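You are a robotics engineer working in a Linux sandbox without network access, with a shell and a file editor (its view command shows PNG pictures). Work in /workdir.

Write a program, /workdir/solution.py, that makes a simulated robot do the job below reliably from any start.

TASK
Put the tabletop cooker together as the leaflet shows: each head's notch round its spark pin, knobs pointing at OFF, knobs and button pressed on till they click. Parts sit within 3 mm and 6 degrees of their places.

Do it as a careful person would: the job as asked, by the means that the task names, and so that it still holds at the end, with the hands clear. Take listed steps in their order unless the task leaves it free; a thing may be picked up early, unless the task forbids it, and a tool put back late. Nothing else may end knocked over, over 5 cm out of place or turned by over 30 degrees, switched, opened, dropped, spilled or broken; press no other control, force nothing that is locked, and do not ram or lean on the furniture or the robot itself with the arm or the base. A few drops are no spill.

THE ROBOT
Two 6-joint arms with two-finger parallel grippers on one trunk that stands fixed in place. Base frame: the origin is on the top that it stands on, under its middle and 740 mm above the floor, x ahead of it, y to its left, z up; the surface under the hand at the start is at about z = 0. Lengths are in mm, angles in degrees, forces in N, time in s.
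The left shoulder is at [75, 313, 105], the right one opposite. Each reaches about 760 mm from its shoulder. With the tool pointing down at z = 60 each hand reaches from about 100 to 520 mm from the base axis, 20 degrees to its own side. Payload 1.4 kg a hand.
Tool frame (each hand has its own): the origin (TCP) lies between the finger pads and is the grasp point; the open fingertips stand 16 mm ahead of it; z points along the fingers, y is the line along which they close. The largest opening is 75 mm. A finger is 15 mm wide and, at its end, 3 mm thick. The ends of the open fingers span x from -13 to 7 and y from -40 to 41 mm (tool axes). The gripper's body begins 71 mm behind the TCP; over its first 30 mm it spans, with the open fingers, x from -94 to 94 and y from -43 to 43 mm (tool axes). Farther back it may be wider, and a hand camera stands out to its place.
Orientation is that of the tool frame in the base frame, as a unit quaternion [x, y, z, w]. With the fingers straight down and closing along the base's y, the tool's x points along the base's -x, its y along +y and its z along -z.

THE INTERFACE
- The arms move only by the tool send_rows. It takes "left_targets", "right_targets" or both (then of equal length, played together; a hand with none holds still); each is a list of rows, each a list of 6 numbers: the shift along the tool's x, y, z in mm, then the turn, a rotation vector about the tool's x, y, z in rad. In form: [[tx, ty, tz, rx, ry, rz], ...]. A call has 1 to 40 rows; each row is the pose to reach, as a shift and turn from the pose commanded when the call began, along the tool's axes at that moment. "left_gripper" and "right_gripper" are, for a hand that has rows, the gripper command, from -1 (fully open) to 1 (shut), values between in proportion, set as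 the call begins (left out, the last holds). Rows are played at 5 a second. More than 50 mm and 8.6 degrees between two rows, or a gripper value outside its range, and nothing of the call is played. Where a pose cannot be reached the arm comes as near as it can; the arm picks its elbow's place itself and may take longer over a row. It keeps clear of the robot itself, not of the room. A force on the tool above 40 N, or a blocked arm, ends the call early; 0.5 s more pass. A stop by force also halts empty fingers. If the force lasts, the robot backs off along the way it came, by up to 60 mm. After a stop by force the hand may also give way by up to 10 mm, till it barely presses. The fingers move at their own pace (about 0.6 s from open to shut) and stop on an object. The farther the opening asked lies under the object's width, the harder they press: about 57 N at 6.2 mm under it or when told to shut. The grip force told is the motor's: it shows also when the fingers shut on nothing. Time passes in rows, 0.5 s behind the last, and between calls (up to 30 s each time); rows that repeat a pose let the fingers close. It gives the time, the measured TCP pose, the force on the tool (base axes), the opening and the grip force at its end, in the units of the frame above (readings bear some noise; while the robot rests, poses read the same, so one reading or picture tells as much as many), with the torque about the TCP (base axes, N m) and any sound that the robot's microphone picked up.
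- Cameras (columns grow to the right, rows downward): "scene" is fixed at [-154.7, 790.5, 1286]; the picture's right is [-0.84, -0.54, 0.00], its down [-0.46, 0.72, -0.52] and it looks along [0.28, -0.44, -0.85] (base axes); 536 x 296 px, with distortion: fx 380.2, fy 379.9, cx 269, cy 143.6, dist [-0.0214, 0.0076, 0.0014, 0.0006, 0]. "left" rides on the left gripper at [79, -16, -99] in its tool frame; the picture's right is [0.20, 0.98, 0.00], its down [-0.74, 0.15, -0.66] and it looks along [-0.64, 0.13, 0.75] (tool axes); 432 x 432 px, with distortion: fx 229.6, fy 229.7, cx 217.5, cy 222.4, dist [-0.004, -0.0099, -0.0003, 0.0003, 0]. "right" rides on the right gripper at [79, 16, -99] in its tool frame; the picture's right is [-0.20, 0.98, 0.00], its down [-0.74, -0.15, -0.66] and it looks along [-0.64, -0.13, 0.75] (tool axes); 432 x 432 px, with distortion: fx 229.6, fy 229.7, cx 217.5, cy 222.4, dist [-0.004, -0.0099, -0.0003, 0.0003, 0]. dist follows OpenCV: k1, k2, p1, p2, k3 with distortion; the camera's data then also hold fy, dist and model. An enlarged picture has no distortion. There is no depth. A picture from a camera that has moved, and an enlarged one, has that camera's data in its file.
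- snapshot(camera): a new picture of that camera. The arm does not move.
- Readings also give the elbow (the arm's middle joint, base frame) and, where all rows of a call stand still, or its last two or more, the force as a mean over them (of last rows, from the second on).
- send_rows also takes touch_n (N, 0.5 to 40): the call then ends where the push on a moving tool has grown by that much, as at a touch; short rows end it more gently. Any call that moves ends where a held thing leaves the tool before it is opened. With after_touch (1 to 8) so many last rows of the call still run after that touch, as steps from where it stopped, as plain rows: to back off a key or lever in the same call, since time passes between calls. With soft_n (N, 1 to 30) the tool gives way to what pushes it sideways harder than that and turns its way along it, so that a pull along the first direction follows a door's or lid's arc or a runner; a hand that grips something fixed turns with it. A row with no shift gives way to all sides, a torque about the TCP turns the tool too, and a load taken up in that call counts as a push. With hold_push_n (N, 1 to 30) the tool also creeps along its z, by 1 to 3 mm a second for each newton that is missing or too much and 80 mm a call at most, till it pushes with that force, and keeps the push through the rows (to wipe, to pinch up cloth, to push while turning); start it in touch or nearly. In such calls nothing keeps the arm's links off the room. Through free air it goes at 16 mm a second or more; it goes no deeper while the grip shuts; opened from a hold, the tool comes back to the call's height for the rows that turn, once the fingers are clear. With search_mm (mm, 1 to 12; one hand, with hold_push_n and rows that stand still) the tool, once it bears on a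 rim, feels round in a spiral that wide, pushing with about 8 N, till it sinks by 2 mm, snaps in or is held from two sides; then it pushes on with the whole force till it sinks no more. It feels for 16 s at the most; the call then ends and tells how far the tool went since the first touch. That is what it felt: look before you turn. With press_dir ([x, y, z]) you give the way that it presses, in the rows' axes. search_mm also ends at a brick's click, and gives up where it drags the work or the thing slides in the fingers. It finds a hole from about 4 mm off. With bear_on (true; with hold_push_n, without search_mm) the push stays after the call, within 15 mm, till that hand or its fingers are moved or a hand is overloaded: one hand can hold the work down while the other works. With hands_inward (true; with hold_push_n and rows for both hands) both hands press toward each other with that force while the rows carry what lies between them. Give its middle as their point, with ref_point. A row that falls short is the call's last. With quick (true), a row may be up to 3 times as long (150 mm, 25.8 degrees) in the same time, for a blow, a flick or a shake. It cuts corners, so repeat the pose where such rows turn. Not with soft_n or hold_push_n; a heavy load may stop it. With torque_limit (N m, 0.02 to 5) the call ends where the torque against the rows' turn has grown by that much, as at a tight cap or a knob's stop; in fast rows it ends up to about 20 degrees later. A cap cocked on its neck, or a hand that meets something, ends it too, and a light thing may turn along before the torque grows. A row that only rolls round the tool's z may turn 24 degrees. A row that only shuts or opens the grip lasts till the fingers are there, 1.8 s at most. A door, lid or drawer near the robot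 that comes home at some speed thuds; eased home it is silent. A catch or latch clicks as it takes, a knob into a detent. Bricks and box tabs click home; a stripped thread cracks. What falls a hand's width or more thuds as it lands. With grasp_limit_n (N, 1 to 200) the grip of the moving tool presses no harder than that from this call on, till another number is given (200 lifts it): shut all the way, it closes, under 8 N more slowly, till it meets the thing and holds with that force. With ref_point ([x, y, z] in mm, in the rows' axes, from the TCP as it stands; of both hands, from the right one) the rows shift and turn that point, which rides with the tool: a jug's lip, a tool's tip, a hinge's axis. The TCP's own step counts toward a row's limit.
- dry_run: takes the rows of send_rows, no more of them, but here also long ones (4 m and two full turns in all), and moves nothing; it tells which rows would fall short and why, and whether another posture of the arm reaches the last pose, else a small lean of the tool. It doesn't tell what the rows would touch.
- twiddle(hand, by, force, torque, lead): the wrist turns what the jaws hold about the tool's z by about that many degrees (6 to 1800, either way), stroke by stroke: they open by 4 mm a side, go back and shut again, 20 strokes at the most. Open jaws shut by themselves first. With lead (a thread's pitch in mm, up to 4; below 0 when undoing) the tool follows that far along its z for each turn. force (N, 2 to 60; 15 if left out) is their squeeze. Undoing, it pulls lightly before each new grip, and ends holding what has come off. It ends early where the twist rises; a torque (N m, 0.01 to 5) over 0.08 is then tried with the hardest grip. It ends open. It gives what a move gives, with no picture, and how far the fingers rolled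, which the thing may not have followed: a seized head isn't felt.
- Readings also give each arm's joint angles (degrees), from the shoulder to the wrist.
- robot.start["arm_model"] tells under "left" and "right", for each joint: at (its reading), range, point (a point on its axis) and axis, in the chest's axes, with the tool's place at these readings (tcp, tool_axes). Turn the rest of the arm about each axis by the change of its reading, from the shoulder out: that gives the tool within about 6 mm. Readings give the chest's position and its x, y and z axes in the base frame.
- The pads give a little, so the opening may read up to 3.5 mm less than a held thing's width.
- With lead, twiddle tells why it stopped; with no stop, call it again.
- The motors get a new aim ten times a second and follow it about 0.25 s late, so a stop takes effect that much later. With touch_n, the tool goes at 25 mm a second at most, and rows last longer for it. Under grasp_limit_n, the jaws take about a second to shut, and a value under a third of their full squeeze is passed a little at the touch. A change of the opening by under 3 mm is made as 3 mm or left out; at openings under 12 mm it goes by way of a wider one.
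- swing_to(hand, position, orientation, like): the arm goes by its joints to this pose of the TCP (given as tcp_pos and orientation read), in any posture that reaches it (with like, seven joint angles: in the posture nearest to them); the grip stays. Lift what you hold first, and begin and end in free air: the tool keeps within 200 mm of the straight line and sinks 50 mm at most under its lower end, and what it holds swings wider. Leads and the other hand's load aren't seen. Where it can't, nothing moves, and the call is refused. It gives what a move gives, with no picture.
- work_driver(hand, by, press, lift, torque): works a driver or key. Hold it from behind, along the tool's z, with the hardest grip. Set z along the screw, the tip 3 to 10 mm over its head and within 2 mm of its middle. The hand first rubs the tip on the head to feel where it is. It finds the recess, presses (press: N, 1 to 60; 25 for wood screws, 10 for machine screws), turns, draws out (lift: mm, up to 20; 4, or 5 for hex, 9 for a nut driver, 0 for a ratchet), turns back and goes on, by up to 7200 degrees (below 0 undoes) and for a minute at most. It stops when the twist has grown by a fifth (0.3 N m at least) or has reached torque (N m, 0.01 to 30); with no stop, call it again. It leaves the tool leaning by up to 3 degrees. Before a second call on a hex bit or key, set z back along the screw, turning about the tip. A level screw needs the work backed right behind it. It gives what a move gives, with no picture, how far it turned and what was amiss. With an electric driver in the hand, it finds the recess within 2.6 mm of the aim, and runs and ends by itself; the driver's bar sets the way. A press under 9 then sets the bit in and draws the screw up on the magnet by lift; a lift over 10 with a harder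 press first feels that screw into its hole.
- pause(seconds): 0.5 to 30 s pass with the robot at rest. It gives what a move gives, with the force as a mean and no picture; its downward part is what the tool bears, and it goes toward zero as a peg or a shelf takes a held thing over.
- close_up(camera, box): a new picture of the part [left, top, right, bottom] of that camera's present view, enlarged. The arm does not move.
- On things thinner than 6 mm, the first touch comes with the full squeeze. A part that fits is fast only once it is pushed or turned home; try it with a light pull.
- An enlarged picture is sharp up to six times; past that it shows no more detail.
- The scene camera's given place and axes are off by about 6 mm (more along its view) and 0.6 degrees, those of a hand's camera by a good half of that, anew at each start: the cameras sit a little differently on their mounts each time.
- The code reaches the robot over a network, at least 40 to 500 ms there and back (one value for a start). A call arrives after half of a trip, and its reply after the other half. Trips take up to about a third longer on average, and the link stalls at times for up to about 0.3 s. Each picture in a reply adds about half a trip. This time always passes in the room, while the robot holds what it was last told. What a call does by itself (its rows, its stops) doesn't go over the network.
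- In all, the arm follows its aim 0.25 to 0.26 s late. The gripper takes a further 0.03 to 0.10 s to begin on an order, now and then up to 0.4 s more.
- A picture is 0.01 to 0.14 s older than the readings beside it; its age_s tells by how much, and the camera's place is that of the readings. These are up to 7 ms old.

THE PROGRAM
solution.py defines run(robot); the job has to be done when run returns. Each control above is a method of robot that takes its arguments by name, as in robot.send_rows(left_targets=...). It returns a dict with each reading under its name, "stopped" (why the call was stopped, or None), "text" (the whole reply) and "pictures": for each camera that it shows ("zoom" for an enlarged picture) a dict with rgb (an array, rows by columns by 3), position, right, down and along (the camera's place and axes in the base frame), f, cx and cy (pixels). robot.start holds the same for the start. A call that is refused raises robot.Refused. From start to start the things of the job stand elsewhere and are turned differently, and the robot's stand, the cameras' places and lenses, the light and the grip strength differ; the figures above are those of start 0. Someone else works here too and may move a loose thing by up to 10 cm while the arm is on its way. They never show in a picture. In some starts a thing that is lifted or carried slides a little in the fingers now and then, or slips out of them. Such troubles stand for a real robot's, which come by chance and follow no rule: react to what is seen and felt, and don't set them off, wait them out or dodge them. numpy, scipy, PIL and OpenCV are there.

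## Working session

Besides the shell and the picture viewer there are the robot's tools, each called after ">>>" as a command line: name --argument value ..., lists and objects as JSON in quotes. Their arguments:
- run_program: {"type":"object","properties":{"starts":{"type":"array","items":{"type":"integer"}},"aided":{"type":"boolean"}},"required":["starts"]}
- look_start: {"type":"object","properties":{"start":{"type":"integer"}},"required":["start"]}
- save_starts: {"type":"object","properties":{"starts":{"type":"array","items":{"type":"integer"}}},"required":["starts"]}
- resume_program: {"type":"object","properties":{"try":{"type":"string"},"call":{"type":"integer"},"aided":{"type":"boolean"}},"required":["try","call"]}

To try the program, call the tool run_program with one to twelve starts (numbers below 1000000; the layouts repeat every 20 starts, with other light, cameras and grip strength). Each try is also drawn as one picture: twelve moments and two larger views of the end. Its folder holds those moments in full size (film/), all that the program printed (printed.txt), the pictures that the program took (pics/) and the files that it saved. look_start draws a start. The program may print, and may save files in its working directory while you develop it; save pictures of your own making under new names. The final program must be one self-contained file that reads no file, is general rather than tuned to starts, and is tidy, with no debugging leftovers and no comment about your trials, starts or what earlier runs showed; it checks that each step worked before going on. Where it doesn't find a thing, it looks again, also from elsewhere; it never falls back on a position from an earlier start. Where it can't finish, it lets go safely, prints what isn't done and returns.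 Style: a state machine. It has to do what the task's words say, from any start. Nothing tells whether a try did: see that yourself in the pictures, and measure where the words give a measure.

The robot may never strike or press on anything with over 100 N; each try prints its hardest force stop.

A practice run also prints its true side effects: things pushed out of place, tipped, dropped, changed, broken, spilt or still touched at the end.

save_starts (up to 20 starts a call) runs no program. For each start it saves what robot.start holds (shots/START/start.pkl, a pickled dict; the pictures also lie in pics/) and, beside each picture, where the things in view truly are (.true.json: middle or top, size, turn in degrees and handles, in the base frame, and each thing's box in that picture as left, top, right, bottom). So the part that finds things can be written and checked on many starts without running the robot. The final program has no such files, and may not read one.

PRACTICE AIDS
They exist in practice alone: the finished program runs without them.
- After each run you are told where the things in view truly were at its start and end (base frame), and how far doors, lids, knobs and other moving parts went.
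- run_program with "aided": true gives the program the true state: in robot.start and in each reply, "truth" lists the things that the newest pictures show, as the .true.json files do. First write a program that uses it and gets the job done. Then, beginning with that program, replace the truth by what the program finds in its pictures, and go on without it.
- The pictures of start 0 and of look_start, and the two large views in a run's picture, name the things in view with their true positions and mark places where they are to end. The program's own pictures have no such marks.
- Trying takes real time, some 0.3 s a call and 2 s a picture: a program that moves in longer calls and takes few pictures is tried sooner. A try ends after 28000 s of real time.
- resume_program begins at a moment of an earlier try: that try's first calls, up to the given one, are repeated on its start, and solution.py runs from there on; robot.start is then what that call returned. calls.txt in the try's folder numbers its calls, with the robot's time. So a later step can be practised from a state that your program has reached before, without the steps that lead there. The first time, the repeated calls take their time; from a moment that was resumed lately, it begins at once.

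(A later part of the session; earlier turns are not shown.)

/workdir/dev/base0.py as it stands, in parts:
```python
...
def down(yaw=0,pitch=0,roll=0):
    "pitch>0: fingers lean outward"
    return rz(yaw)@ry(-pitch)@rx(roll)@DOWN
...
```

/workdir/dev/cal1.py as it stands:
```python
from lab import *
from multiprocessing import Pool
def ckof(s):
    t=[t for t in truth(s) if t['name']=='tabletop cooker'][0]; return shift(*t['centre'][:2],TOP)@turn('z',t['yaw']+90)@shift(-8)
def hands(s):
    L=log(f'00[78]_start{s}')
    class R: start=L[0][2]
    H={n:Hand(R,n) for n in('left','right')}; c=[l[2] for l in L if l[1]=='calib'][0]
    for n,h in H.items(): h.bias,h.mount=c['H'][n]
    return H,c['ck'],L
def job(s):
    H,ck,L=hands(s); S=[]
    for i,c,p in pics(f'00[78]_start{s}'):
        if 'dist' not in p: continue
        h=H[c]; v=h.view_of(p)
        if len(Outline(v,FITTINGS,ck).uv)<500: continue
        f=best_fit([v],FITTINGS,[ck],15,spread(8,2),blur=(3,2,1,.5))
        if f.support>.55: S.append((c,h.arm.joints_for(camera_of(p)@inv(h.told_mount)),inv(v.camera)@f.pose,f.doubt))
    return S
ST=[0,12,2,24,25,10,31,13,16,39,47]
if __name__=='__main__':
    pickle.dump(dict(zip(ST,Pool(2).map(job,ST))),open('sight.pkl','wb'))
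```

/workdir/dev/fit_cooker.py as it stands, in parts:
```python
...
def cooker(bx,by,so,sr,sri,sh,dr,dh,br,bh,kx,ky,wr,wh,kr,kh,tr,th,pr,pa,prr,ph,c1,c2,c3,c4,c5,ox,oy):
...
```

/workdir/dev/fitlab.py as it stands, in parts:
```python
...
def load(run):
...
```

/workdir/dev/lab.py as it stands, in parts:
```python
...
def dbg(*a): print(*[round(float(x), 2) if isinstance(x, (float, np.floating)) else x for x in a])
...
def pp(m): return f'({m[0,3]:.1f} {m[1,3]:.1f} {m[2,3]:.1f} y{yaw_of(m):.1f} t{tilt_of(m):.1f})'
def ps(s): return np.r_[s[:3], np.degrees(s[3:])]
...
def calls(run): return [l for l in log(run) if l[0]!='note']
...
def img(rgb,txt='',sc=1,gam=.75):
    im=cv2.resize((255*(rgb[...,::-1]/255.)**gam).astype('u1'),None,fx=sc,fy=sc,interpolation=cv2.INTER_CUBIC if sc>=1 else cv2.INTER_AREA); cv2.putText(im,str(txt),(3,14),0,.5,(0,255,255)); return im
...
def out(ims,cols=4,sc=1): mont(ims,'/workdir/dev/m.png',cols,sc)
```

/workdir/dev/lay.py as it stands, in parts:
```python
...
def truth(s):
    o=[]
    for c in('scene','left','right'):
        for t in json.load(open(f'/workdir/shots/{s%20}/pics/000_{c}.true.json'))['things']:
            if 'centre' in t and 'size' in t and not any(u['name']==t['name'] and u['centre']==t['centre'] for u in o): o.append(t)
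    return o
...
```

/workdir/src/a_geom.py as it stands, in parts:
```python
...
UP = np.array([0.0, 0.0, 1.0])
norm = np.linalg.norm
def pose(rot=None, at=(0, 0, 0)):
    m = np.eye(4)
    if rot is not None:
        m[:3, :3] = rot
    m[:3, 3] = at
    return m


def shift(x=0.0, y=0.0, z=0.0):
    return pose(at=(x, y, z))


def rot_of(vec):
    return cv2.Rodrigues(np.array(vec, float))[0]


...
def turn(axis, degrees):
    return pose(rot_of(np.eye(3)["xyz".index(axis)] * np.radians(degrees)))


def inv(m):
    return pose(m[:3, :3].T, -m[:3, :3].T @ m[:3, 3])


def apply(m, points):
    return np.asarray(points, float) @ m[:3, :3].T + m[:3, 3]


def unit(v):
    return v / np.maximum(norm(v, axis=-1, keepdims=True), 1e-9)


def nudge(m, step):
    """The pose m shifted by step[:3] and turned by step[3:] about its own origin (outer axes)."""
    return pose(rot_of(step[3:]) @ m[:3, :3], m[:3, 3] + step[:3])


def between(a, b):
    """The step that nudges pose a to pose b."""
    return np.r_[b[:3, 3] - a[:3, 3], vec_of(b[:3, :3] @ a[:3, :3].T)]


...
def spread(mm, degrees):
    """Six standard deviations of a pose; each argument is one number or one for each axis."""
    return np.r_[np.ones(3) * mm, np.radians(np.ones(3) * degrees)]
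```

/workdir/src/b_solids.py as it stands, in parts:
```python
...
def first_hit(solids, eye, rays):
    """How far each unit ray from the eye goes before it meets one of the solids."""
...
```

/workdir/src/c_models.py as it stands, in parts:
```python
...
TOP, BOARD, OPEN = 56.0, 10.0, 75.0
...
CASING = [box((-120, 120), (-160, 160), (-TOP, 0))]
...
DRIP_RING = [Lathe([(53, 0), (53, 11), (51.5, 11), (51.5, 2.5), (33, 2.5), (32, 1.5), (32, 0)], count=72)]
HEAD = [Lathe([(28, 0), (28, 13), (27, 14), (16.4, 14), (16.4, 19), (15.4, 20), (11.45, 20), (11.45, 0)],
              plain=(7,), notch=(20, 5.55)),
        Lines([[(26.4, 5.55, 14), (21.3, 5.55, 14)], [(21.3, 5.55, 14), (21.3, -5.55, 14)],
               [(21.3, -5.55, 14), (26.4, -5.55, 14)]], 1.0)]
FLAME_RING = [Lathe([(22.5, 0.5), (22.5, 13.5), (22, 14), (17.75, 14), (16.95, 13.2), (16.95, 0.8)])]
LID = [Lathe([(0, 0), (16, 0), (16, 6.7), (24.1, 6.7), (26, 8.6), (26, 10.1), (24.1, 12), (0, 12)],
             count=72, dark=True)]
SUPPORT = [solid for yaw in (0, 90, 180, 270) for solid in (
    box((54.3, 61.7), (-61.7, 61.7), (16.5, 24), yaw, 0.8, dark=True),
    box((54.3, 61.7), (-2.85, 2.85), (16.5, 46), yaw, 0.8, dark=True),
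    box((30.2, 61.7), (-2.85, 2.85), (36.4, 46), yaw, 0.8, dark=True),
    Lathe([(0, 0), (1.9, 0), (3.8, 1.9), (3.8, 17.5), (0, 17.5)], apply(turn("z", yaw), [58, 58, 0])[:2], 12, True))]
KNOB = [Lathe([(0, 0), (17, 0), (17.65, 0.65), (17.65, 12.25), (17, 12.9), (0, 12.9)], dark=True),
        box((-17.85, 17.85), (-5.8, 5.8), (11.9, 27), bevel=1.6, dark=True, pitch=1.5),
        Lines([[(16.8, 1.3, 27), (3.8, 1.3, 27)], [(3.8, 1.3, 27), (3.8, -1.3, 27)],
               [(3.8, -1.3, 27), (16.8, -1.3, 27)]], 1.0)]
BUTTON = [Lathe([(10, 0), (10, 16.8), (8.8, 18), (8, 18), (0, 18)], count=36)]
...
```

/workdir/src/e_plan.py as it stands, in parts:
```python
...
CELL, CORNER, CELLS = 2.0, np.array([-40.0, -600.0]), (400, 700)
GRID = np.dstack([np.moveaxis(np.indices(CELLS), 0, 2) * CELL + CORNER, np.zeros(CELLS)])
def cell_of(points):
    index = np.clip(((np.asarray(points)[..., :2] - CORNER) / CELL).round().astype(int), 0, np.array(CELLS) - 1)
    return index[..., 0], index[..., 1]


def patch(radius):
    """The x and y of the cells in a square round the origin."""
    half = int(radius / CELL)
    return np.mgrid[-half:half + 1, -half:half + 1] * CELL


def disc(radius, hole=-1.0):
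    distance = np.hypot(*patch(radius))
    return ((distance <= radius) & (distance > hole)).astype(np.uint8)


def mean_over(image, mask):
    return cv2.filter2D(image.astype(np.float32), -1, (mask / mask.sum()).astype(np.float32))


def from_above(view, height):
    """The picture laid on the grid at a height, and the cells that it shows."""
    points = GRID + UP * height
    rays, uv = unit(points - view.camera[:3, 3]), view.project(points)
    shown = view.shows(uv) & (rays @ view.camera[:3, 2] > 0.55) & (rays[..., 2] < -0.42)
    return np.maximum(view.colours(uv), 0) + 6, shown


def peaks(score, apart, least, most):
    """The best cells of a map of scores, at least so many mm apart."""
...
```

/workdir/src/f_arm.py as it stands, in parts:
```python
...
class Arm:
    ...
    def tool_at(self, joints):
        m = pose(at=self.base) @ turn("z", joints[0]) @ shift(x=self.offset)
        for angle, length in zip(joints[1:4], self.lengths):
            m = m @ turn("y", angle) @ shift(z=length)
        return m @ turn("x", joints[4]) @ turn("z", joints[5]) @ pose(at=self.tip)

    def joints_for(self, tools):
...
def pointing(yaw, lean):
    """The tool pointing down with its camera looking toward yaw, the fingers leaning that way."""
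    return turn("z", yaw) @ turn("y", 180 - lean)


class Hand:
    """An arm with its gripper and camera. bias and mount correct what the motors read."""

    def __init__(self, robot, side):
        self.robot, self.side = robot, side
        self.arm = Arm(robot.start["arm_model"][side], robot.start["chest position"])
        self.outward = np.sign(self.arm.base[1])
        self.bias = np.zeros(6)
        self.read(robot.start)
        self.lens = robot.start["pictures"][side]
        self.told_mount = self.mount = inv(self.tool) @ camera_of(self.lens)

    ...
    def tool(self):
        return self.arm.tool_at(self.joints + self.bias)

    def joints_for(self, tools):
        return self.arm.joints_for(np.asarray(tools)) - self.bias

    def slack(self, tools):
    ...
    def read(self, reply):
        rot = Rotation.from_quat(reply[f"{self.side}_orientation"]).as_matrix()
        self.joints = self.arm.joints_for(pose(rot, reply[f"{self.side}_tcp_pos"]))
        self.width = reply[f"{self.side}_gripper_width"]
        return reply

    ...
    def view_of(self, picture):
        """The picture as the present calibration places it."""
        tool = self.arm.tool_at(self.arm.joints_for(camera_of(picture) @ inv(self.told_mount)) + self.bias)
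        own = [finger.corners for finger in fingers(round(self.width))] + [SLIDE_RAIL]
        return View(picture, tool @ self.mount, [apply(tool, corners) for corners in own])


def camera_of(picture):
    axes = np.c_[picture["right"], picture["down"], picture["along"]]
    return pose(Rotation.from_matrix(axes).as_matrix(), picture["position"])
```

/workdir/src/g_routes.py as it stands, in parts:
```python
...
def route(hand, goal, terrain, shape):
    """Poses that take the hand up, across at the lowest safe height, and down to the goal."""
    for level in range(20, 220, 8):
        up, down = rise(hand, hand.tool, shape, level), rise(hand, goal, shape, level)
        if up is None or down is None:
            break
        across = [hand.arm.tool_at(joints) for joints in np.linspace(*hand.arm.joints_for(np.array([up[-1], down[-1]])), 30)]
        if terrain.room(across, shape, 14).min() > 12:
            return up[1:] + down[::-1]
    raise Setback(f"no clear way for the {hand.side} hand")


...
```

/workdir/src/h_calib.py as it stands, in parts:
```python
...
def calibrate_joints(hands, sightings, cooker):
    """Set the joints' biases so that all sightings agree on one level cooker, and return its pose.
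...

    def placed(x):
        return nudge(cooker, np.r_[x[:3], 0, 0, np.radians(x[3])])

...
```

```bash
cd /workdir/dev; cat > cal2.py <<'E'
from cal1 import *
D=pickle.load(open('sight.pkl','rb')); np.set_printoptions(precision=1); A=[]
for s in ST:
    H,_,L=hands(s); ck=ckof(s)
    for n,h in H.items():
        S=[x for x in D[s] if x[0]==n]
        W=[np.linalg.cholesky(np.linalg.inv(4*x[3]+np.diag(spread(.8,.2)**2))).T for x in S]
        def e(x): return [between(ck@turn('z',x[12]),shift(*x[9:12])@h.arm.tool_at(q+x[:6])@pose(rot_of(np.radians(x[6:9])))@h.mount@M) for _,q,M,_ in S]
        def m(x): return np.concatenate([w@d for w,d in zip(W,e(x))]+[x[:6]/[1,1,1,3,3,3],x[6:9]/.4,x[9:12]/30,x[12:]/.3])
        r=least_squares(m,np.zeros(13),loss='cauchy',f_scale=3); x=r.x
        q0=h.arm.joints_for(shift(397,297*h.outward,120)@pointing(0,0))
        E=[(shift(*x[9:12])@h.arm.tool_at(q+x[:6])-h.arm.tool_at(q))[:3,3] for q in(q0,h.joints)]; A.append(np.r_[x[:9],E[0],E[1]])
        print(s,n[0],x[:6],x[6:9],x[9:12],'%.2f'%np.sqrt(np.mean(r.fun[:6*len(S)]**2)),ps(np.std(e(x),0)),E[0],E[1] if abs(h.joints[0])>5 else '')
print(np.mean(A,0),np.std(A,0))
E
python3 cal2.py
```

```text
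0 l [ 0.  -0.5 -0.1 -1.6  0.7  1.7] [-0.2  0.2  0. ] [-3.5  0.3 -2. ] 1.02 [0.5 0.8 1.1 0.2 0.4 0.1] [ 3.5 -0.4  0. ] [ 3.1  4.9 -0.5]
0 r [-0.3  1.6  0.3 -0.6  1.2 -4.8] [-0.3  0.2 -0.1] [-3.   2.3  8.1] 1.26 [1.  1.5 0.8 0.4 0.2 0.1] [-1.5 -6.8 -2.4] 
12 l [-0.6 -0.3  0.1  2.4  1.  -1.4] [0.  0.  0.3] [14.2  6.1 -3.4] 1.06 [0.6 0.8 0.5 0.3 0.4 0.2] [ 3.5 -1.5  0.1] [12.  -6.6 -1.7]
12 r [-1.1  1.9  0.3  0.4 -1.3 -1.7] [ 0.2 -0.1 -0. ] [ 1.3 -2.9  9.5] 1.10 [0.5 0.9 1.2 0.2 0.2 0.2] [-1.3 -6.9 -1.7] 
2 l [-0.6 -0.2 -0.3  1.6  0.2 -1.9] [0.2 0.3 0. ] [ 8.1  4.  -3.9] 0.93 [0.7 0.9 0.6 0.2 0.2 0.2] [ 2.4 -1.2 -0.5] 
2 r [-0.7  0.7  0.7 -1.6  0.9  1.7] [0.  0.4 0. ] [-6.8 -0.   4.9] 0.74 [0.3 1.  0.6 0.2 0.1 0.1] [-2.4 -5.2 -2.5] 
24 l [-0.6 -0.3 -0.2 -1.2 -0.9  2.8] [0.1 0.  0.3] [-3.4 -1.1 -0.8] 1.04 [0.4 0.8 1.1 0.2 0.3 0.2] [ 2.7 -0.1  0.8] 
24 r [ 0.3 -0.9  0.3 -0.2  1.  -1.4] [-0.   0.4 -0.1] [ 0.7  2.2 -8.1] 0.73 [0.3 0.6 0.6 0.2 0.2 0.2] [ 0.4 -0.1 -4. ] 
25 l [-1.5 -0.2 -0.2  5.9 -1.8  2.1] [-0.   0.3  0.1] [27.   2.7 -7.8] 1.10 [0.9 1.1 1.2 0.2 0.2 0.2] [ 3.7  1.4 -0.4] 
25 r [-0.3  0.6  0.1 -2.   1.3  1.1] [-0.1 -0.3  0.1] [-8.5  2.8  3.9] 1.00 [0.8 1.  0.9 0.2 0.1 0.2] [-0.5 -1.7 -1.3] 
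10 l [-0.3 -0.3 -0.3 -1.9 -0.7 -1.3] [-0.2  0.4 -0.2] [-5.3 -0.1 -1.7] 0.79 [0.9 0.6 0.7 0.1 0.3 0.1] [ 3.5 -0.7 -0.5] 
10 r [-0.3  0.7  0.4 -1.2  0.1 -1.5] [-0.1  0.1  0.1] [-2.4  0.6  5. ] 0.73 [0.4 0.8 0.5 0.2 0.1 0.1] [ 1.2 -2.8 -1.3] 
31 l [-0.  -0.2 -0.3  4.9  0.3  1.3] [0.1 0.1 0.2] [21.7 -0.6 -6.5] 1.04 [0.9 0.9 0.8 0.2 0.4 0.2] [ 2.3 -0.5 -0. ] 
31 r [ 0.2  1.3  0.4 -1.9  2.7 -2. ] [-0.2 -0.3 -0.1] [-7.7  4.   8.2] 1.19 [1.  0.7 1.4 0.2 0.4 0.1] [-0.8 -4.2 -1.4] 
13 l [ 0.1 -0.6  0.2  3.   0.8  1.3] [-0.1  0.2  0.1] [16.7 -1.  -4.9] 1.01 [0.7 0.7 1.  0.3 0.1 0.2] [ 3.3 -1.5  0.1] [ 7.3 -9.8 -1.5]
13 r [-0.6  1.4  0.4 -2.5  0.5 -2.2] [-0.2  0.   0. ] [-12.3   1.4   8.2] 1.27 [0.8 1.7 0.9 0.3 0.2 0.1] [-3.3 -5.6 -3.3] 
16 l [-0.  -0.2  0.7 -1.3 -1.4 -1.9] [0.2 0.4 0.1] [-2.9 -2.7  1.2] 1.03 [0.8 0.9 1.2 0.2 0.2 0.2] [-0.2 -0.1 -1.5] 
16 r [ 0.3  0.4 -0.1 -3.   1.6 -1.1] [-0.1  0.3 -0. ] [-9.8 -0.1  0.4] 1.43 [1.1 1.7 1.5 0.2 0.2 0.2] [ 3.4 -3.9 -3.5] 
39 l [-0.4  0.2 -0.3 -3.2 -1.1 -1.2] [0.  0.5 0.1] [-11.3   3.7   1.2] 1.14 [0.6 1.1 1.1 0.2 0.3 0.1] [ 3.3  3.4 -1.3] 
39 r [ 0.6 -0.1  0.6 -1.1  2.5 -1.7] [-0.   0.1 -0.3] [-0.7  4.1  0.7] 1.13 [0.6 1.1 1.3 0.2 0.3 0.2] [ 1.7 -0.6 -1.8] 
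47 l [ 0.1 -0.2  0.2 -0.8  0.6  0.3] [0.  0.  0.2] [-0.8  0.7 -0.4] 1.09 [0.8 0.7 0.8 0.3 0.2 0.3] [ 2.  -0.2 -0.4] 
47 r [-0.6  1.2  0.7 -1.9  0.5 -0.8] [-0.2  0.1 -0. ] [-6.2 -1.   8.6] 0.98 [0.5 1.  1.1 0.2 0.2 0.2] [-1.  -6.5 -2.1] 
[-0.3  0.3  0.2 -0.4  0.4 -0.6 -0.   0.1  0.   1.2 -2.1 -1.3  1.7 -2.4 -1.6] [0.5 0.8 0.3 2.4 1.2 1.8 0.1 0.2 0.1 2.2 2.7 1.2 3.3 3.6 1.2]
```

```bash
cd /workdir; python3 - <<'E'
def sub(f,*prs):
    s=open(f).read()
    for a,b in zip(prs[::2],prs[1::2]):
        assert s.count(a)==1,(a,s.count(a)); s=s.replace(a,b)
    open(f,'w').write(s)
import inspect
open('/workdir/dev/ed.py','w').write('''def sub(f,*prs):
    import glob
    f=glob.glob('/workdir/src/'+f+'*')[0] if '/' not in f else f
    s=open(f).read()
    for a,b in zip(prs[::2],prs[1::2]):
        assert s.count(a)==1,(a,s.count(a)); s=s.replace(a,b)
    open(f,'w').write(s)
''')
sub('src/f_arm.py','''bias and mount correct what the motors read.''','''bias, drift and mount correct what the motors read.''',
'self.bias = np.zeros(6)','self.bias, self.drift = np.zeros(6), np.eye(4)',
'''        return self.arm.tool_at(self.joints + self.bias)

    def joints_for(self, tools):
        return self.arm.joints_for(np.asarray(tools)) - self.bias
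''','''        return self.tool_at(self.joints)

    def tool_at(self, joints):
        return self.drift @ self.arm.tool_at(joints + self.bias)

    def joints_for(self, tools):
        return self.arm.joints_for(inv(self.drift) @ np.asarray(tools)) - self.bias

    def correct(self, bias, offset):
        """Take on the joints' biases, and the offset that the tool has in the middle of its reach."""
        middle = np.array([0.0, 25, 60, 95, 0, 0])
        moved = between(self.arm.tool_at(middle), self.arm.tool_at(middle + bias))[:3]
        self.bias, self.drift = bias, pose(at=offset - moved)
''',
'tool = self.arm.tool_at(self.arm.joints_for(camera_of(picture) @ inv(self.told_mount)) + self.bias)','tool = self.tool_at(self.arm.joints_for(camera_of(picture) @ inv(self.told_mount)))')
sub('src/g_routes.py','[hand.arm.tool_at(joints) for joints in np.linspace(*hand.arm.joints_for(np.array([up[-1], down[-1]])), 30)]','[hand.tool_at(joints) for joints in np.linspace(*hand.joints_for([up[-1], down[-1]]), 30)]')
s=open('src/h_calib.py').read()
s=s[:s.index('    def placed(x)')]+'''    def adopt(x):
        for hand, errors in zip(hands, x[4:].reshape(-1, 9)):
            hand.correct(errors[:6], errors[6:])
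        return nudge(cooker, np.r_[x[:3], 0, 0, np.radians(x[3])])

    def misses(x):
        place = adopt(x)
        seen = [hand.tool_at(joints) @ hand.mount @ where for hand, joints, where, _ in sightings]
        return np.concatenate([weight @ between(place, where) for weight, where in zip(weights, seen)]
                              + [x[2:3] * 3, (x[4:].reshape(-1, 9) / [0.6, 0.8, 0.6, 3, 3, 3, 3, 3.5, 2.5]).ravel()])

    rough = least_squares(misses, np.zeros(4 + 9 * len(hands)), loss="soft_l1").x
    best = least_squares(misses, rough, loss="cauchy", f_scale=3.0).x
    dbg('joints', best[4:], pp(adopt(best)), 'miss', norm(misses(best)[:6 * len(sightings)].reshape(-1, 6), axis=1).max())  #DBG
    return adopt(best)


'''
open('src/h_calib.py','w').write(s)
E
cd dev; cat > data.py <<'E'
from cal1 import *
def build(s):
    D=pickle.load(open('sight.pkl','rb')); H,ck,L=hands(s)
    S=[(H[c],q,M,d) for n in H for c,q,M,d in [x for x in D[s] if x[0]==n][:6]]
    ck=calibrate_joints(list(H.values()),S,ck); print('   true',pp(ckof(s)))
    C=calls(f'00[78]_start{s}'); g=lambda n:(C[n][1]['camera'],list(C[n][2]['pictures'].values())[0])
    return dict(cal={n:(h.bias,h.drift,h.mount) for n,h in H.items()},ck=ck,start=L[0][2],survey=[g(l[2]['n']) for l in L if l[1]=='survey'],parts=[(l[2]['t'],g(l[2]['n']-1),g(l[2]['n'])) for l in L if l[1]=='part'])
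def get(s):
    d=pickle.load(open(f'/workdir/dev/d{s}.pkl','rb'))
    class R: start=d['start']
    H={n:Hand(R,n) for n in('left','right')}
    for n,h in H.items(): h.bias,h.drift,h.mount=d['cal'][n]
    v=lambda x:H[x[0]].view_of(x[1])
    return H,d['ck'],[v(x) for x in d['survey']],[(t,v(a),v(b)) for t,a,b in d['parts']]
if __name__=='__main__':
    np.set_printoptions(precision=1)
    for s in ST: pickle.dump(build(s),open(f'd{s}.pkl','wb'))
E
python3 data.py | grep -o -E "\(.*" | paste - -; python3 - <<'E'
from data import *
ims=[]
for s in ST:
    H,ck,V,P=get(s); acc=0;W=1e-9
    for v in V:
        c,sh=from_above(v,18); r=GRID-v.camera[:3,3]; w=sh*(unit(r)[...,2]**8)[...,]; acc=acc+c*w[...,None]; W=W+w[...,None]
    ims.append(img(np.clip(acc/W,0,255)[::-1,::-1].astype('u1')[40:360].copy(),s,.9))
out(ims,3)
E
```

```text
(348.5 132.4 56.0 y0.1 t0.0) miss 4.93	(350.0 130.0 56.0 y0.0 t0.0)
(367.5 229.6 56.1 y-0.2 t0.0) miss 3.37	(371.0 225.1 56.0 y-1.0 t0.0)
(371.9 89.3 56.1 y2.6 t0.0) miss 3.11	(373.0 86.7 56.0 y2.0 t0.0)
(348.0 130.4 56.1 y0.2 t0.0) miss 3.1	(350.0 130.0 56.0 y0.0 t0.0)
(380.4 75.4 56.1 y0.6 t0.0) miss 3.36	(383.0 75.0 56.0 y0.0 t0.0)
(347.7 81.3 56.0 y0.1 t0.0) miss 3.4	(350.0 80.0 56.0 y0.0 t0.0)
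(349.5 82.5 56.0 y0.2 t0.0) miss 3.25	(350.0 80.0 56.0 y0.0 t0.0)
(303.9 130.5 56.1 y-1.7 t0.0) miss 5.92	(305.0 128.3 56.0 y-2.0 t0.0)
(340.1 40.1 56.1 y1.6 t0.0) miss 5.05	(341.0 38.7 56.0 y2.0 t0.0)
(348.1 -20.3 56.0 y-0.0 t0.0) miss 5.36	(350.0 -20.0 56.0 y0.0 t0.0)
(363.5 89.6 56.1 y-0.8 t0.0) miss 3.63	(365.0 87.1 56.0 y-1.0 t0.0)
```

View /workdir/dev/m.png

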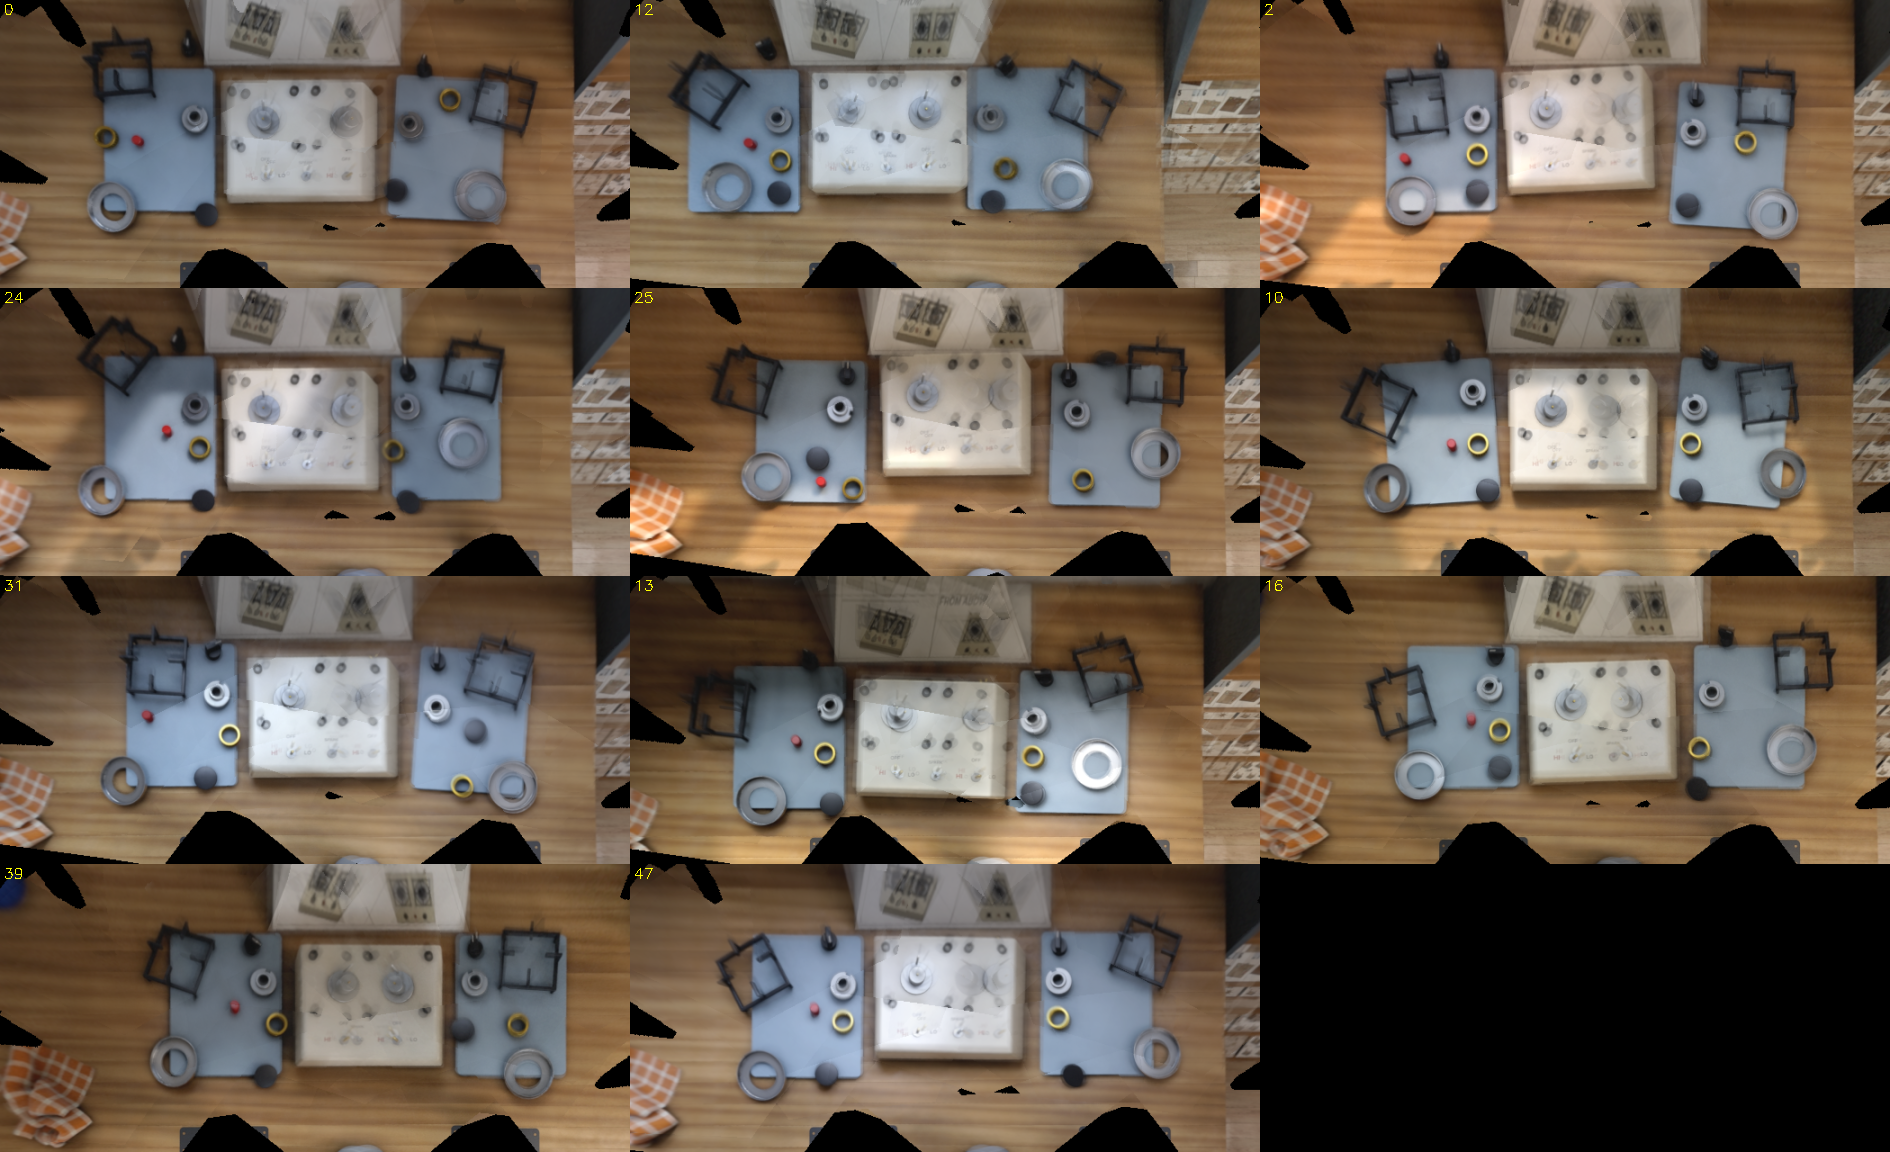

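```bash
cd /workdir; cat > src/i_find.py <<'E'
# ---------------------------------------------------------------- finding things on the table


def cells_under(where, half_x, half_y):
    return (abs(apply(inv(where), GRID)[..., :2]) < [half_x, half_y]).all(2)


class Overview:
    """Several views blended into one picture of the table and the cooker's top from above."""

    def __init__(self, views, cooker):
        self.cooker, self.on_cooker = cooker, cells_under(cooker, 120, 160)
        self.level = np.where(self.on_cooker, TOP + 9, BOARD + 8)
        total, weights = 1e-9, 1e-9
        for view in views:
            colours, shown = from_above(view, self.level[..., None])
            eye = apply(inv(cooker), view.camera[:3, 3])
            rays = apply(inv(cooker), GRID[shown] + np.outer(self.level[shown], UP)) - eye
            shown[shown] = first_hit(CASING, eye, unit(rays)) > norm(rays, axis=1)
            weight = shown * unit(GRID - view.camera[:3, 3])[..., 2] ** 16
            total, weights = total + colours * weight[..., None], weights + weight[..., None]
        self.shown, self.colours = weights[..., 0] > 1e-7, np.log(total / weights).astype(np.float32)
        red, green, blue = np.moveaxis(self.colours, 2, 0)
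        self.light, self.warm = self.colours.max(2), red - blue
        self.red, self.yellow = red - green - np.maximum(green - blue, 0), green - blue - 1.5 * (red - green)
        wood = np.median(self.warm[self.shown & ~self.on_cooker & (GRID[..., 0] < cooker[0, 3] - 150)])
        self.wood = cv2.medianBlur((self.warm > wood - 0.42).astype(np.uint8), 5) > 0

    def ground(self):
        """The heights of the bare table and of the boards; what was not seen counts as board."""
        board = cv2.morphologyEx((~self.wood).astype(np.uint8), cv2.MORPH_OPEN, np.ones((31, 31), np.uint8))
        return np.where((board > 0) | ~self.shown, BOARD, 0.0)

    def leaflet(self):
        """The pose of the middle of the leaflet's foot: a pale patch of its width behind the cooker."""
        x, y = patch(250)
        pale = np.where(self.shown & ~self.on_cooker, ~self.wood, 0.5)
        score = sum(mean_over(pale, inner) - mean_over(pale, outer) for inner, outer in (
            ((abs(x - 10) < 10) & (abs(y) < 210), (abs(x + 10) < 10) & (abs(y) < 210)),
            ((abs(x - 40) < 40) & (abs(abs(y) - 195) < 15), (abs(x - 40) < 40) & (abs(abs(y) - 235) < 15))))
        behind = cells_under(self.cooker @ shift(230), 115, 150)
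        return shift(*GRID[peaks(np.where(behind, score, -3), 0, -3, 1)[0]])

    def contrast(self, feature, inside, *outsides):
        return mean_over(feature, inside) - np.max([mean_over(feature, mask) for mask in outsides], axis=0)

    def blob(self, feature, inside, clear):
        """How far the feature stands out in the mask from each quarter of a ring round it."""
        (x, y), ring = patch(clear + 6), disc(clear + 6, clear)
        around = np.sort([mean_over(feature, ring * (a > abs(b))) for a, b in ((x, y), (-x, y), (y, x), (-y, x))], 0)
        return mean_over(feature, inside) - around[2:].mean(0)

    def circle(self, radius):
        """How well edges run round each cell at the radius, up to 1."""
        gx, gy = (cv2.Sobel(self.colours, -1, *order) / 8 for order in ((0, 1), (1, 0)))
        edges = ((gx + 1j * gy) ** 2).sum(2)
        edges /= abs(edges) + 0.003
        (x, y), ring = patch(radius + 2.5), disc(radius + 2.5, radius - 2.5)
        kernel = ring * np.exp(2j * np.arctan2(y, x)) / ring.sum()
        return sum(cv2.filter2D(part(edges).copy(), -1, part(kernel).copy()) for part in (np.real, np.imag))

    def frames(self, yaws):
        scores = []
        for yaw in yaws:
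            side = abs(np.tensordot(turn("z", -yaw)[:2, :2], patch(100), 1)).max(0)
            scores.append(self.contrast(-self.light, abs(side - 58) < 4, abs(side - 44) < 4, abs(side - 72) < 4))
        return np.array(scores)

    def guesses(self, kind):
        """Poses at which a part of this kind may lie, the likeliest first."""
        yaws = np.zeros(CELLS)
        if kind is DRIP_RING:
            score = np.minimum(self.circle(53), self.circle(32))
        elif kind is HEAD:
            score = np.minimum(self.circle(28), self.blob(-self.light, disc(9), 16)) - np.maximum(
                self.contrast(self.yellow, disc(23, 17), disc(35, 29)), 0)
        elif kind is FLAME_RING:
            score = self.contrast(self.yellow, disc(23, 17), disc(10), disc(35, 29))
        elif kind is LID:
            score = self.blob(-self.light - 0.3 * np.maximum(self.warm, 0), disc(22, 12), 30)
            score = np.minimum(score, self.circle(26) + 0.2 * score)
        elif kind is SUPPORT:
            scores = self.frames(range(0, 90, 6))
            score, yaws = scores.max(0), 6 * scores.argmax(0)
        elif kind is KNOB:
            score = self.blob(-self.light, disc(15), 24) / 2
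        else:
            score = self.blob(self.red, disc(9), 20) / 2
        seen = mean_over(self.shown, disc(30)) > 0.85
        self.score = score  #DBG
        return [shift(*GRID[cell][:2], self.level[cell] - 9) @ turn("z", yaws[cell])
                for cell in peaks(np.where(seen, score, 0), 36, 0.08, 6)]


E
cd dev; cat > det.py <<'E'
from data import *
from multiprocessing import Pool
K={'drip ring':DRIP_RING,'burner head':HEAD,'flame ring':FLAME_RING,'burner lid':LID,'pan support':SUPPORT,'cooker knob':KNOB,'spark button':BUTTON}
EXTRA={10:[('burner lid',227,-159)],31:[('drip ring',224,523),('flame ring',209,-228)],13:[('flame ring',275,-97)]}
def one(s):
    H,ck,V,P=get(s); t0=time.time(); o=Overview(V,ck); lf=o.leaflet(); txt=f'{s} {lf[:2,3]} '
    T=[(t['name'],*t['centre'][:2]) for t in truth(s) if t['name'] in K]+EXTRA.get(s,[])
    im=img(np.clip(np.exp(o.colours),0,255).astype('u1')); g=o.ground()>0; im[cv2.morphologyEx(g.astype('u1'),cv2.MORPH_GRADIENT,np.ones((2,2)))>0]=(0,255,0)
    for n,k in K.items():
        txt+=' | '
        for g in o.guesses(k):
            if g[0,3]>lf[0,3] and abs(g[1,3]-lf[1,3])<230: continue
            t=min(T,key=lambda t:norm(g[:2,3]-t[1:])); d=norm(g[:2,3]-t[1:])
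            txt+='%d%s '%(100*o.score[cell_of(g[:3,3])],('*%d'%d if t[0]==n else t[0].split()[-1][0]) if d<20 else '?')
    return txt+' %.1fs'%(time.time()-t0),im[::-1,::-1][40:360].copy()
if __name__=='__main__':
    R=Pool(2).map(one,ST); print('\n'.join(r[0] for r in R)); out([r[1] for r in R[2:8]],3,.9)
E
export OMP_NUM_THREADS=1 OPENBLAS_NUM_THREADS=1; python3 det.py
```

```text
0 [534. 126.]  | 67*2 56*2 36s 34h 34? 28?  | 81*5 75*5 41k 41? 40r 31k  | 61*6 59*5 13? 12? 11? 11?  | 117*3 106*4 71k 71r 65? 57k  | 78? 78*10 72? 69? 67*6 66?  | 83? 76*3 46h 38? 38*17 37h  | 96*8 22r 14r 9? 9? 8?  2.6s
12 [536. 236.]  | 64*4 64*7 36? 35l 35s 33h  | 64*8 60*3 50k 50k 50?  | 52*7 51*5 14? 9? 8? 8?  | 116*7 101*3 80k 78k 69r  | 76? 75*7 72? 71? 59*13  | 73? 70*4 68*8 43h 37l 36?  | 87*9 12r 8? 8r  2.6s
2 [536.  32.]  | 59*5 54*4 32h 30s 28l 27l  | 81*5 78*6 42r  | 59*4 51*4 11? 11? 9? 8?  | 103*2 83*7 55k 54k 51h  | 88*10 87*5 75? 73? 72? 63?  | 73? 69*13 52*4 51h 42? 40h  | 71*3 14r 14r 8?  2.7s
24 [534. 128.]  | 58*10 58*8 36s 34? 33h 32?  | 74*5 65*2 57? 52? 43r 42k  | 66*6 52*1 13? 10? 10? 9?  | 116*5 107*8 76r 64k 59h 54r  | 90*10 83? 82? 70? 67?  | 77*4 76? 60*14 60h 51l 40h  | 92*4 20r 9r 9? 8?  2.7s
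25 [530.  56.]  | 65*5 63*3 39h 37? 32? 32h  | 82*2 79*5 50? 46r 40r  | 59*2 55*3 10? 10? 9? 9?  | 90*4 82k 74k 69r 66r 59*9  | 101*5 81? 69? 69*5 67? 64?  | 88? 63*4 53h 51? 42r 42?  | 82*2 15r 13r 10s 9? 9?  2.7s
10 [534.  84.]  | 65*5 56*2 34l 33h 30l 30r  | 83*5 77*5 50? 49r 36r  | 52*2 49*1 13? 12? 12? 11?  | 85*1 72r 70h 69*5 68k 67r  | 99*8 81*8 70? 62? 62?  | 64*0 60*10 56h 47h 43r 40r  | 57*2 15r 14r 10? 8? 8?  2.5s
31 [538. 102.]  | 66*4 64*5 31? 31h 30h  | 84*6 80*6 51? 44? 38k 35r  | 47*2 40*3 9? 8? 8?  | 68*5 66*7 60k 53k  | 82? 77? 77*11 76? 75? 68?  | 102? 59*7 52h 47*7 40h 33?  | 76*4 10? 8r  2.8s
13 [490. 124.]  | 78*4 70*2 44? 32l 32h 29?  | 84*5 80*5 54? 52r 50k 47?  | 58*1 42*4 15k 12? 12? 11?  | 79k 69r 63k 62*6 58r 52*4  | 109? 103? 97? 88?  | 74*5 56*7 41? 41? 39? 39h  | 44*3 16r 12r 11? 10?  2.5s
16 [532.  34.]  | 78*6 64*7 32r 32h 31l 27?  | 75*6 74*5 62k 51?  | 48*4 46*4 26? 10? 9? 9?  | 115*1 92k 79k 75*6 49h 47h  | 101*5 99*7 74? 69? 67? 66?  | 93? 83*3 78*7 58? 54h 41l  | 51*5 18r 17? 14r 10? 9?  2.5s
39 [532. -22.]  | 70*3 63*4 33h 31s 29? 27k  | 81*5 73*4 66k 43r 41k  | 61*2 53*4 11? 10? 10? 10?  | 96k 95*3 83k 59*4 54?  | 106*6 80*5 73? 65? 62?  | 79*6 76*6 48h 43h 42? 39?  | 61*3 22r 18? 17r 11? 11?  2.4s
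47 [536.  86.]  | 69*3 62*3 31h 28? 27? 27?  | 82*7 79*6 52r 47? 45?  | 40*2 25*5 9? 8?  | 104*2 55r 55k 53k 49r  | 93*10 75? 72? 69? 68?  | 100? 55l 53h 50*5 45*10 41?  | 39*5 11? 9?  2.5s
```

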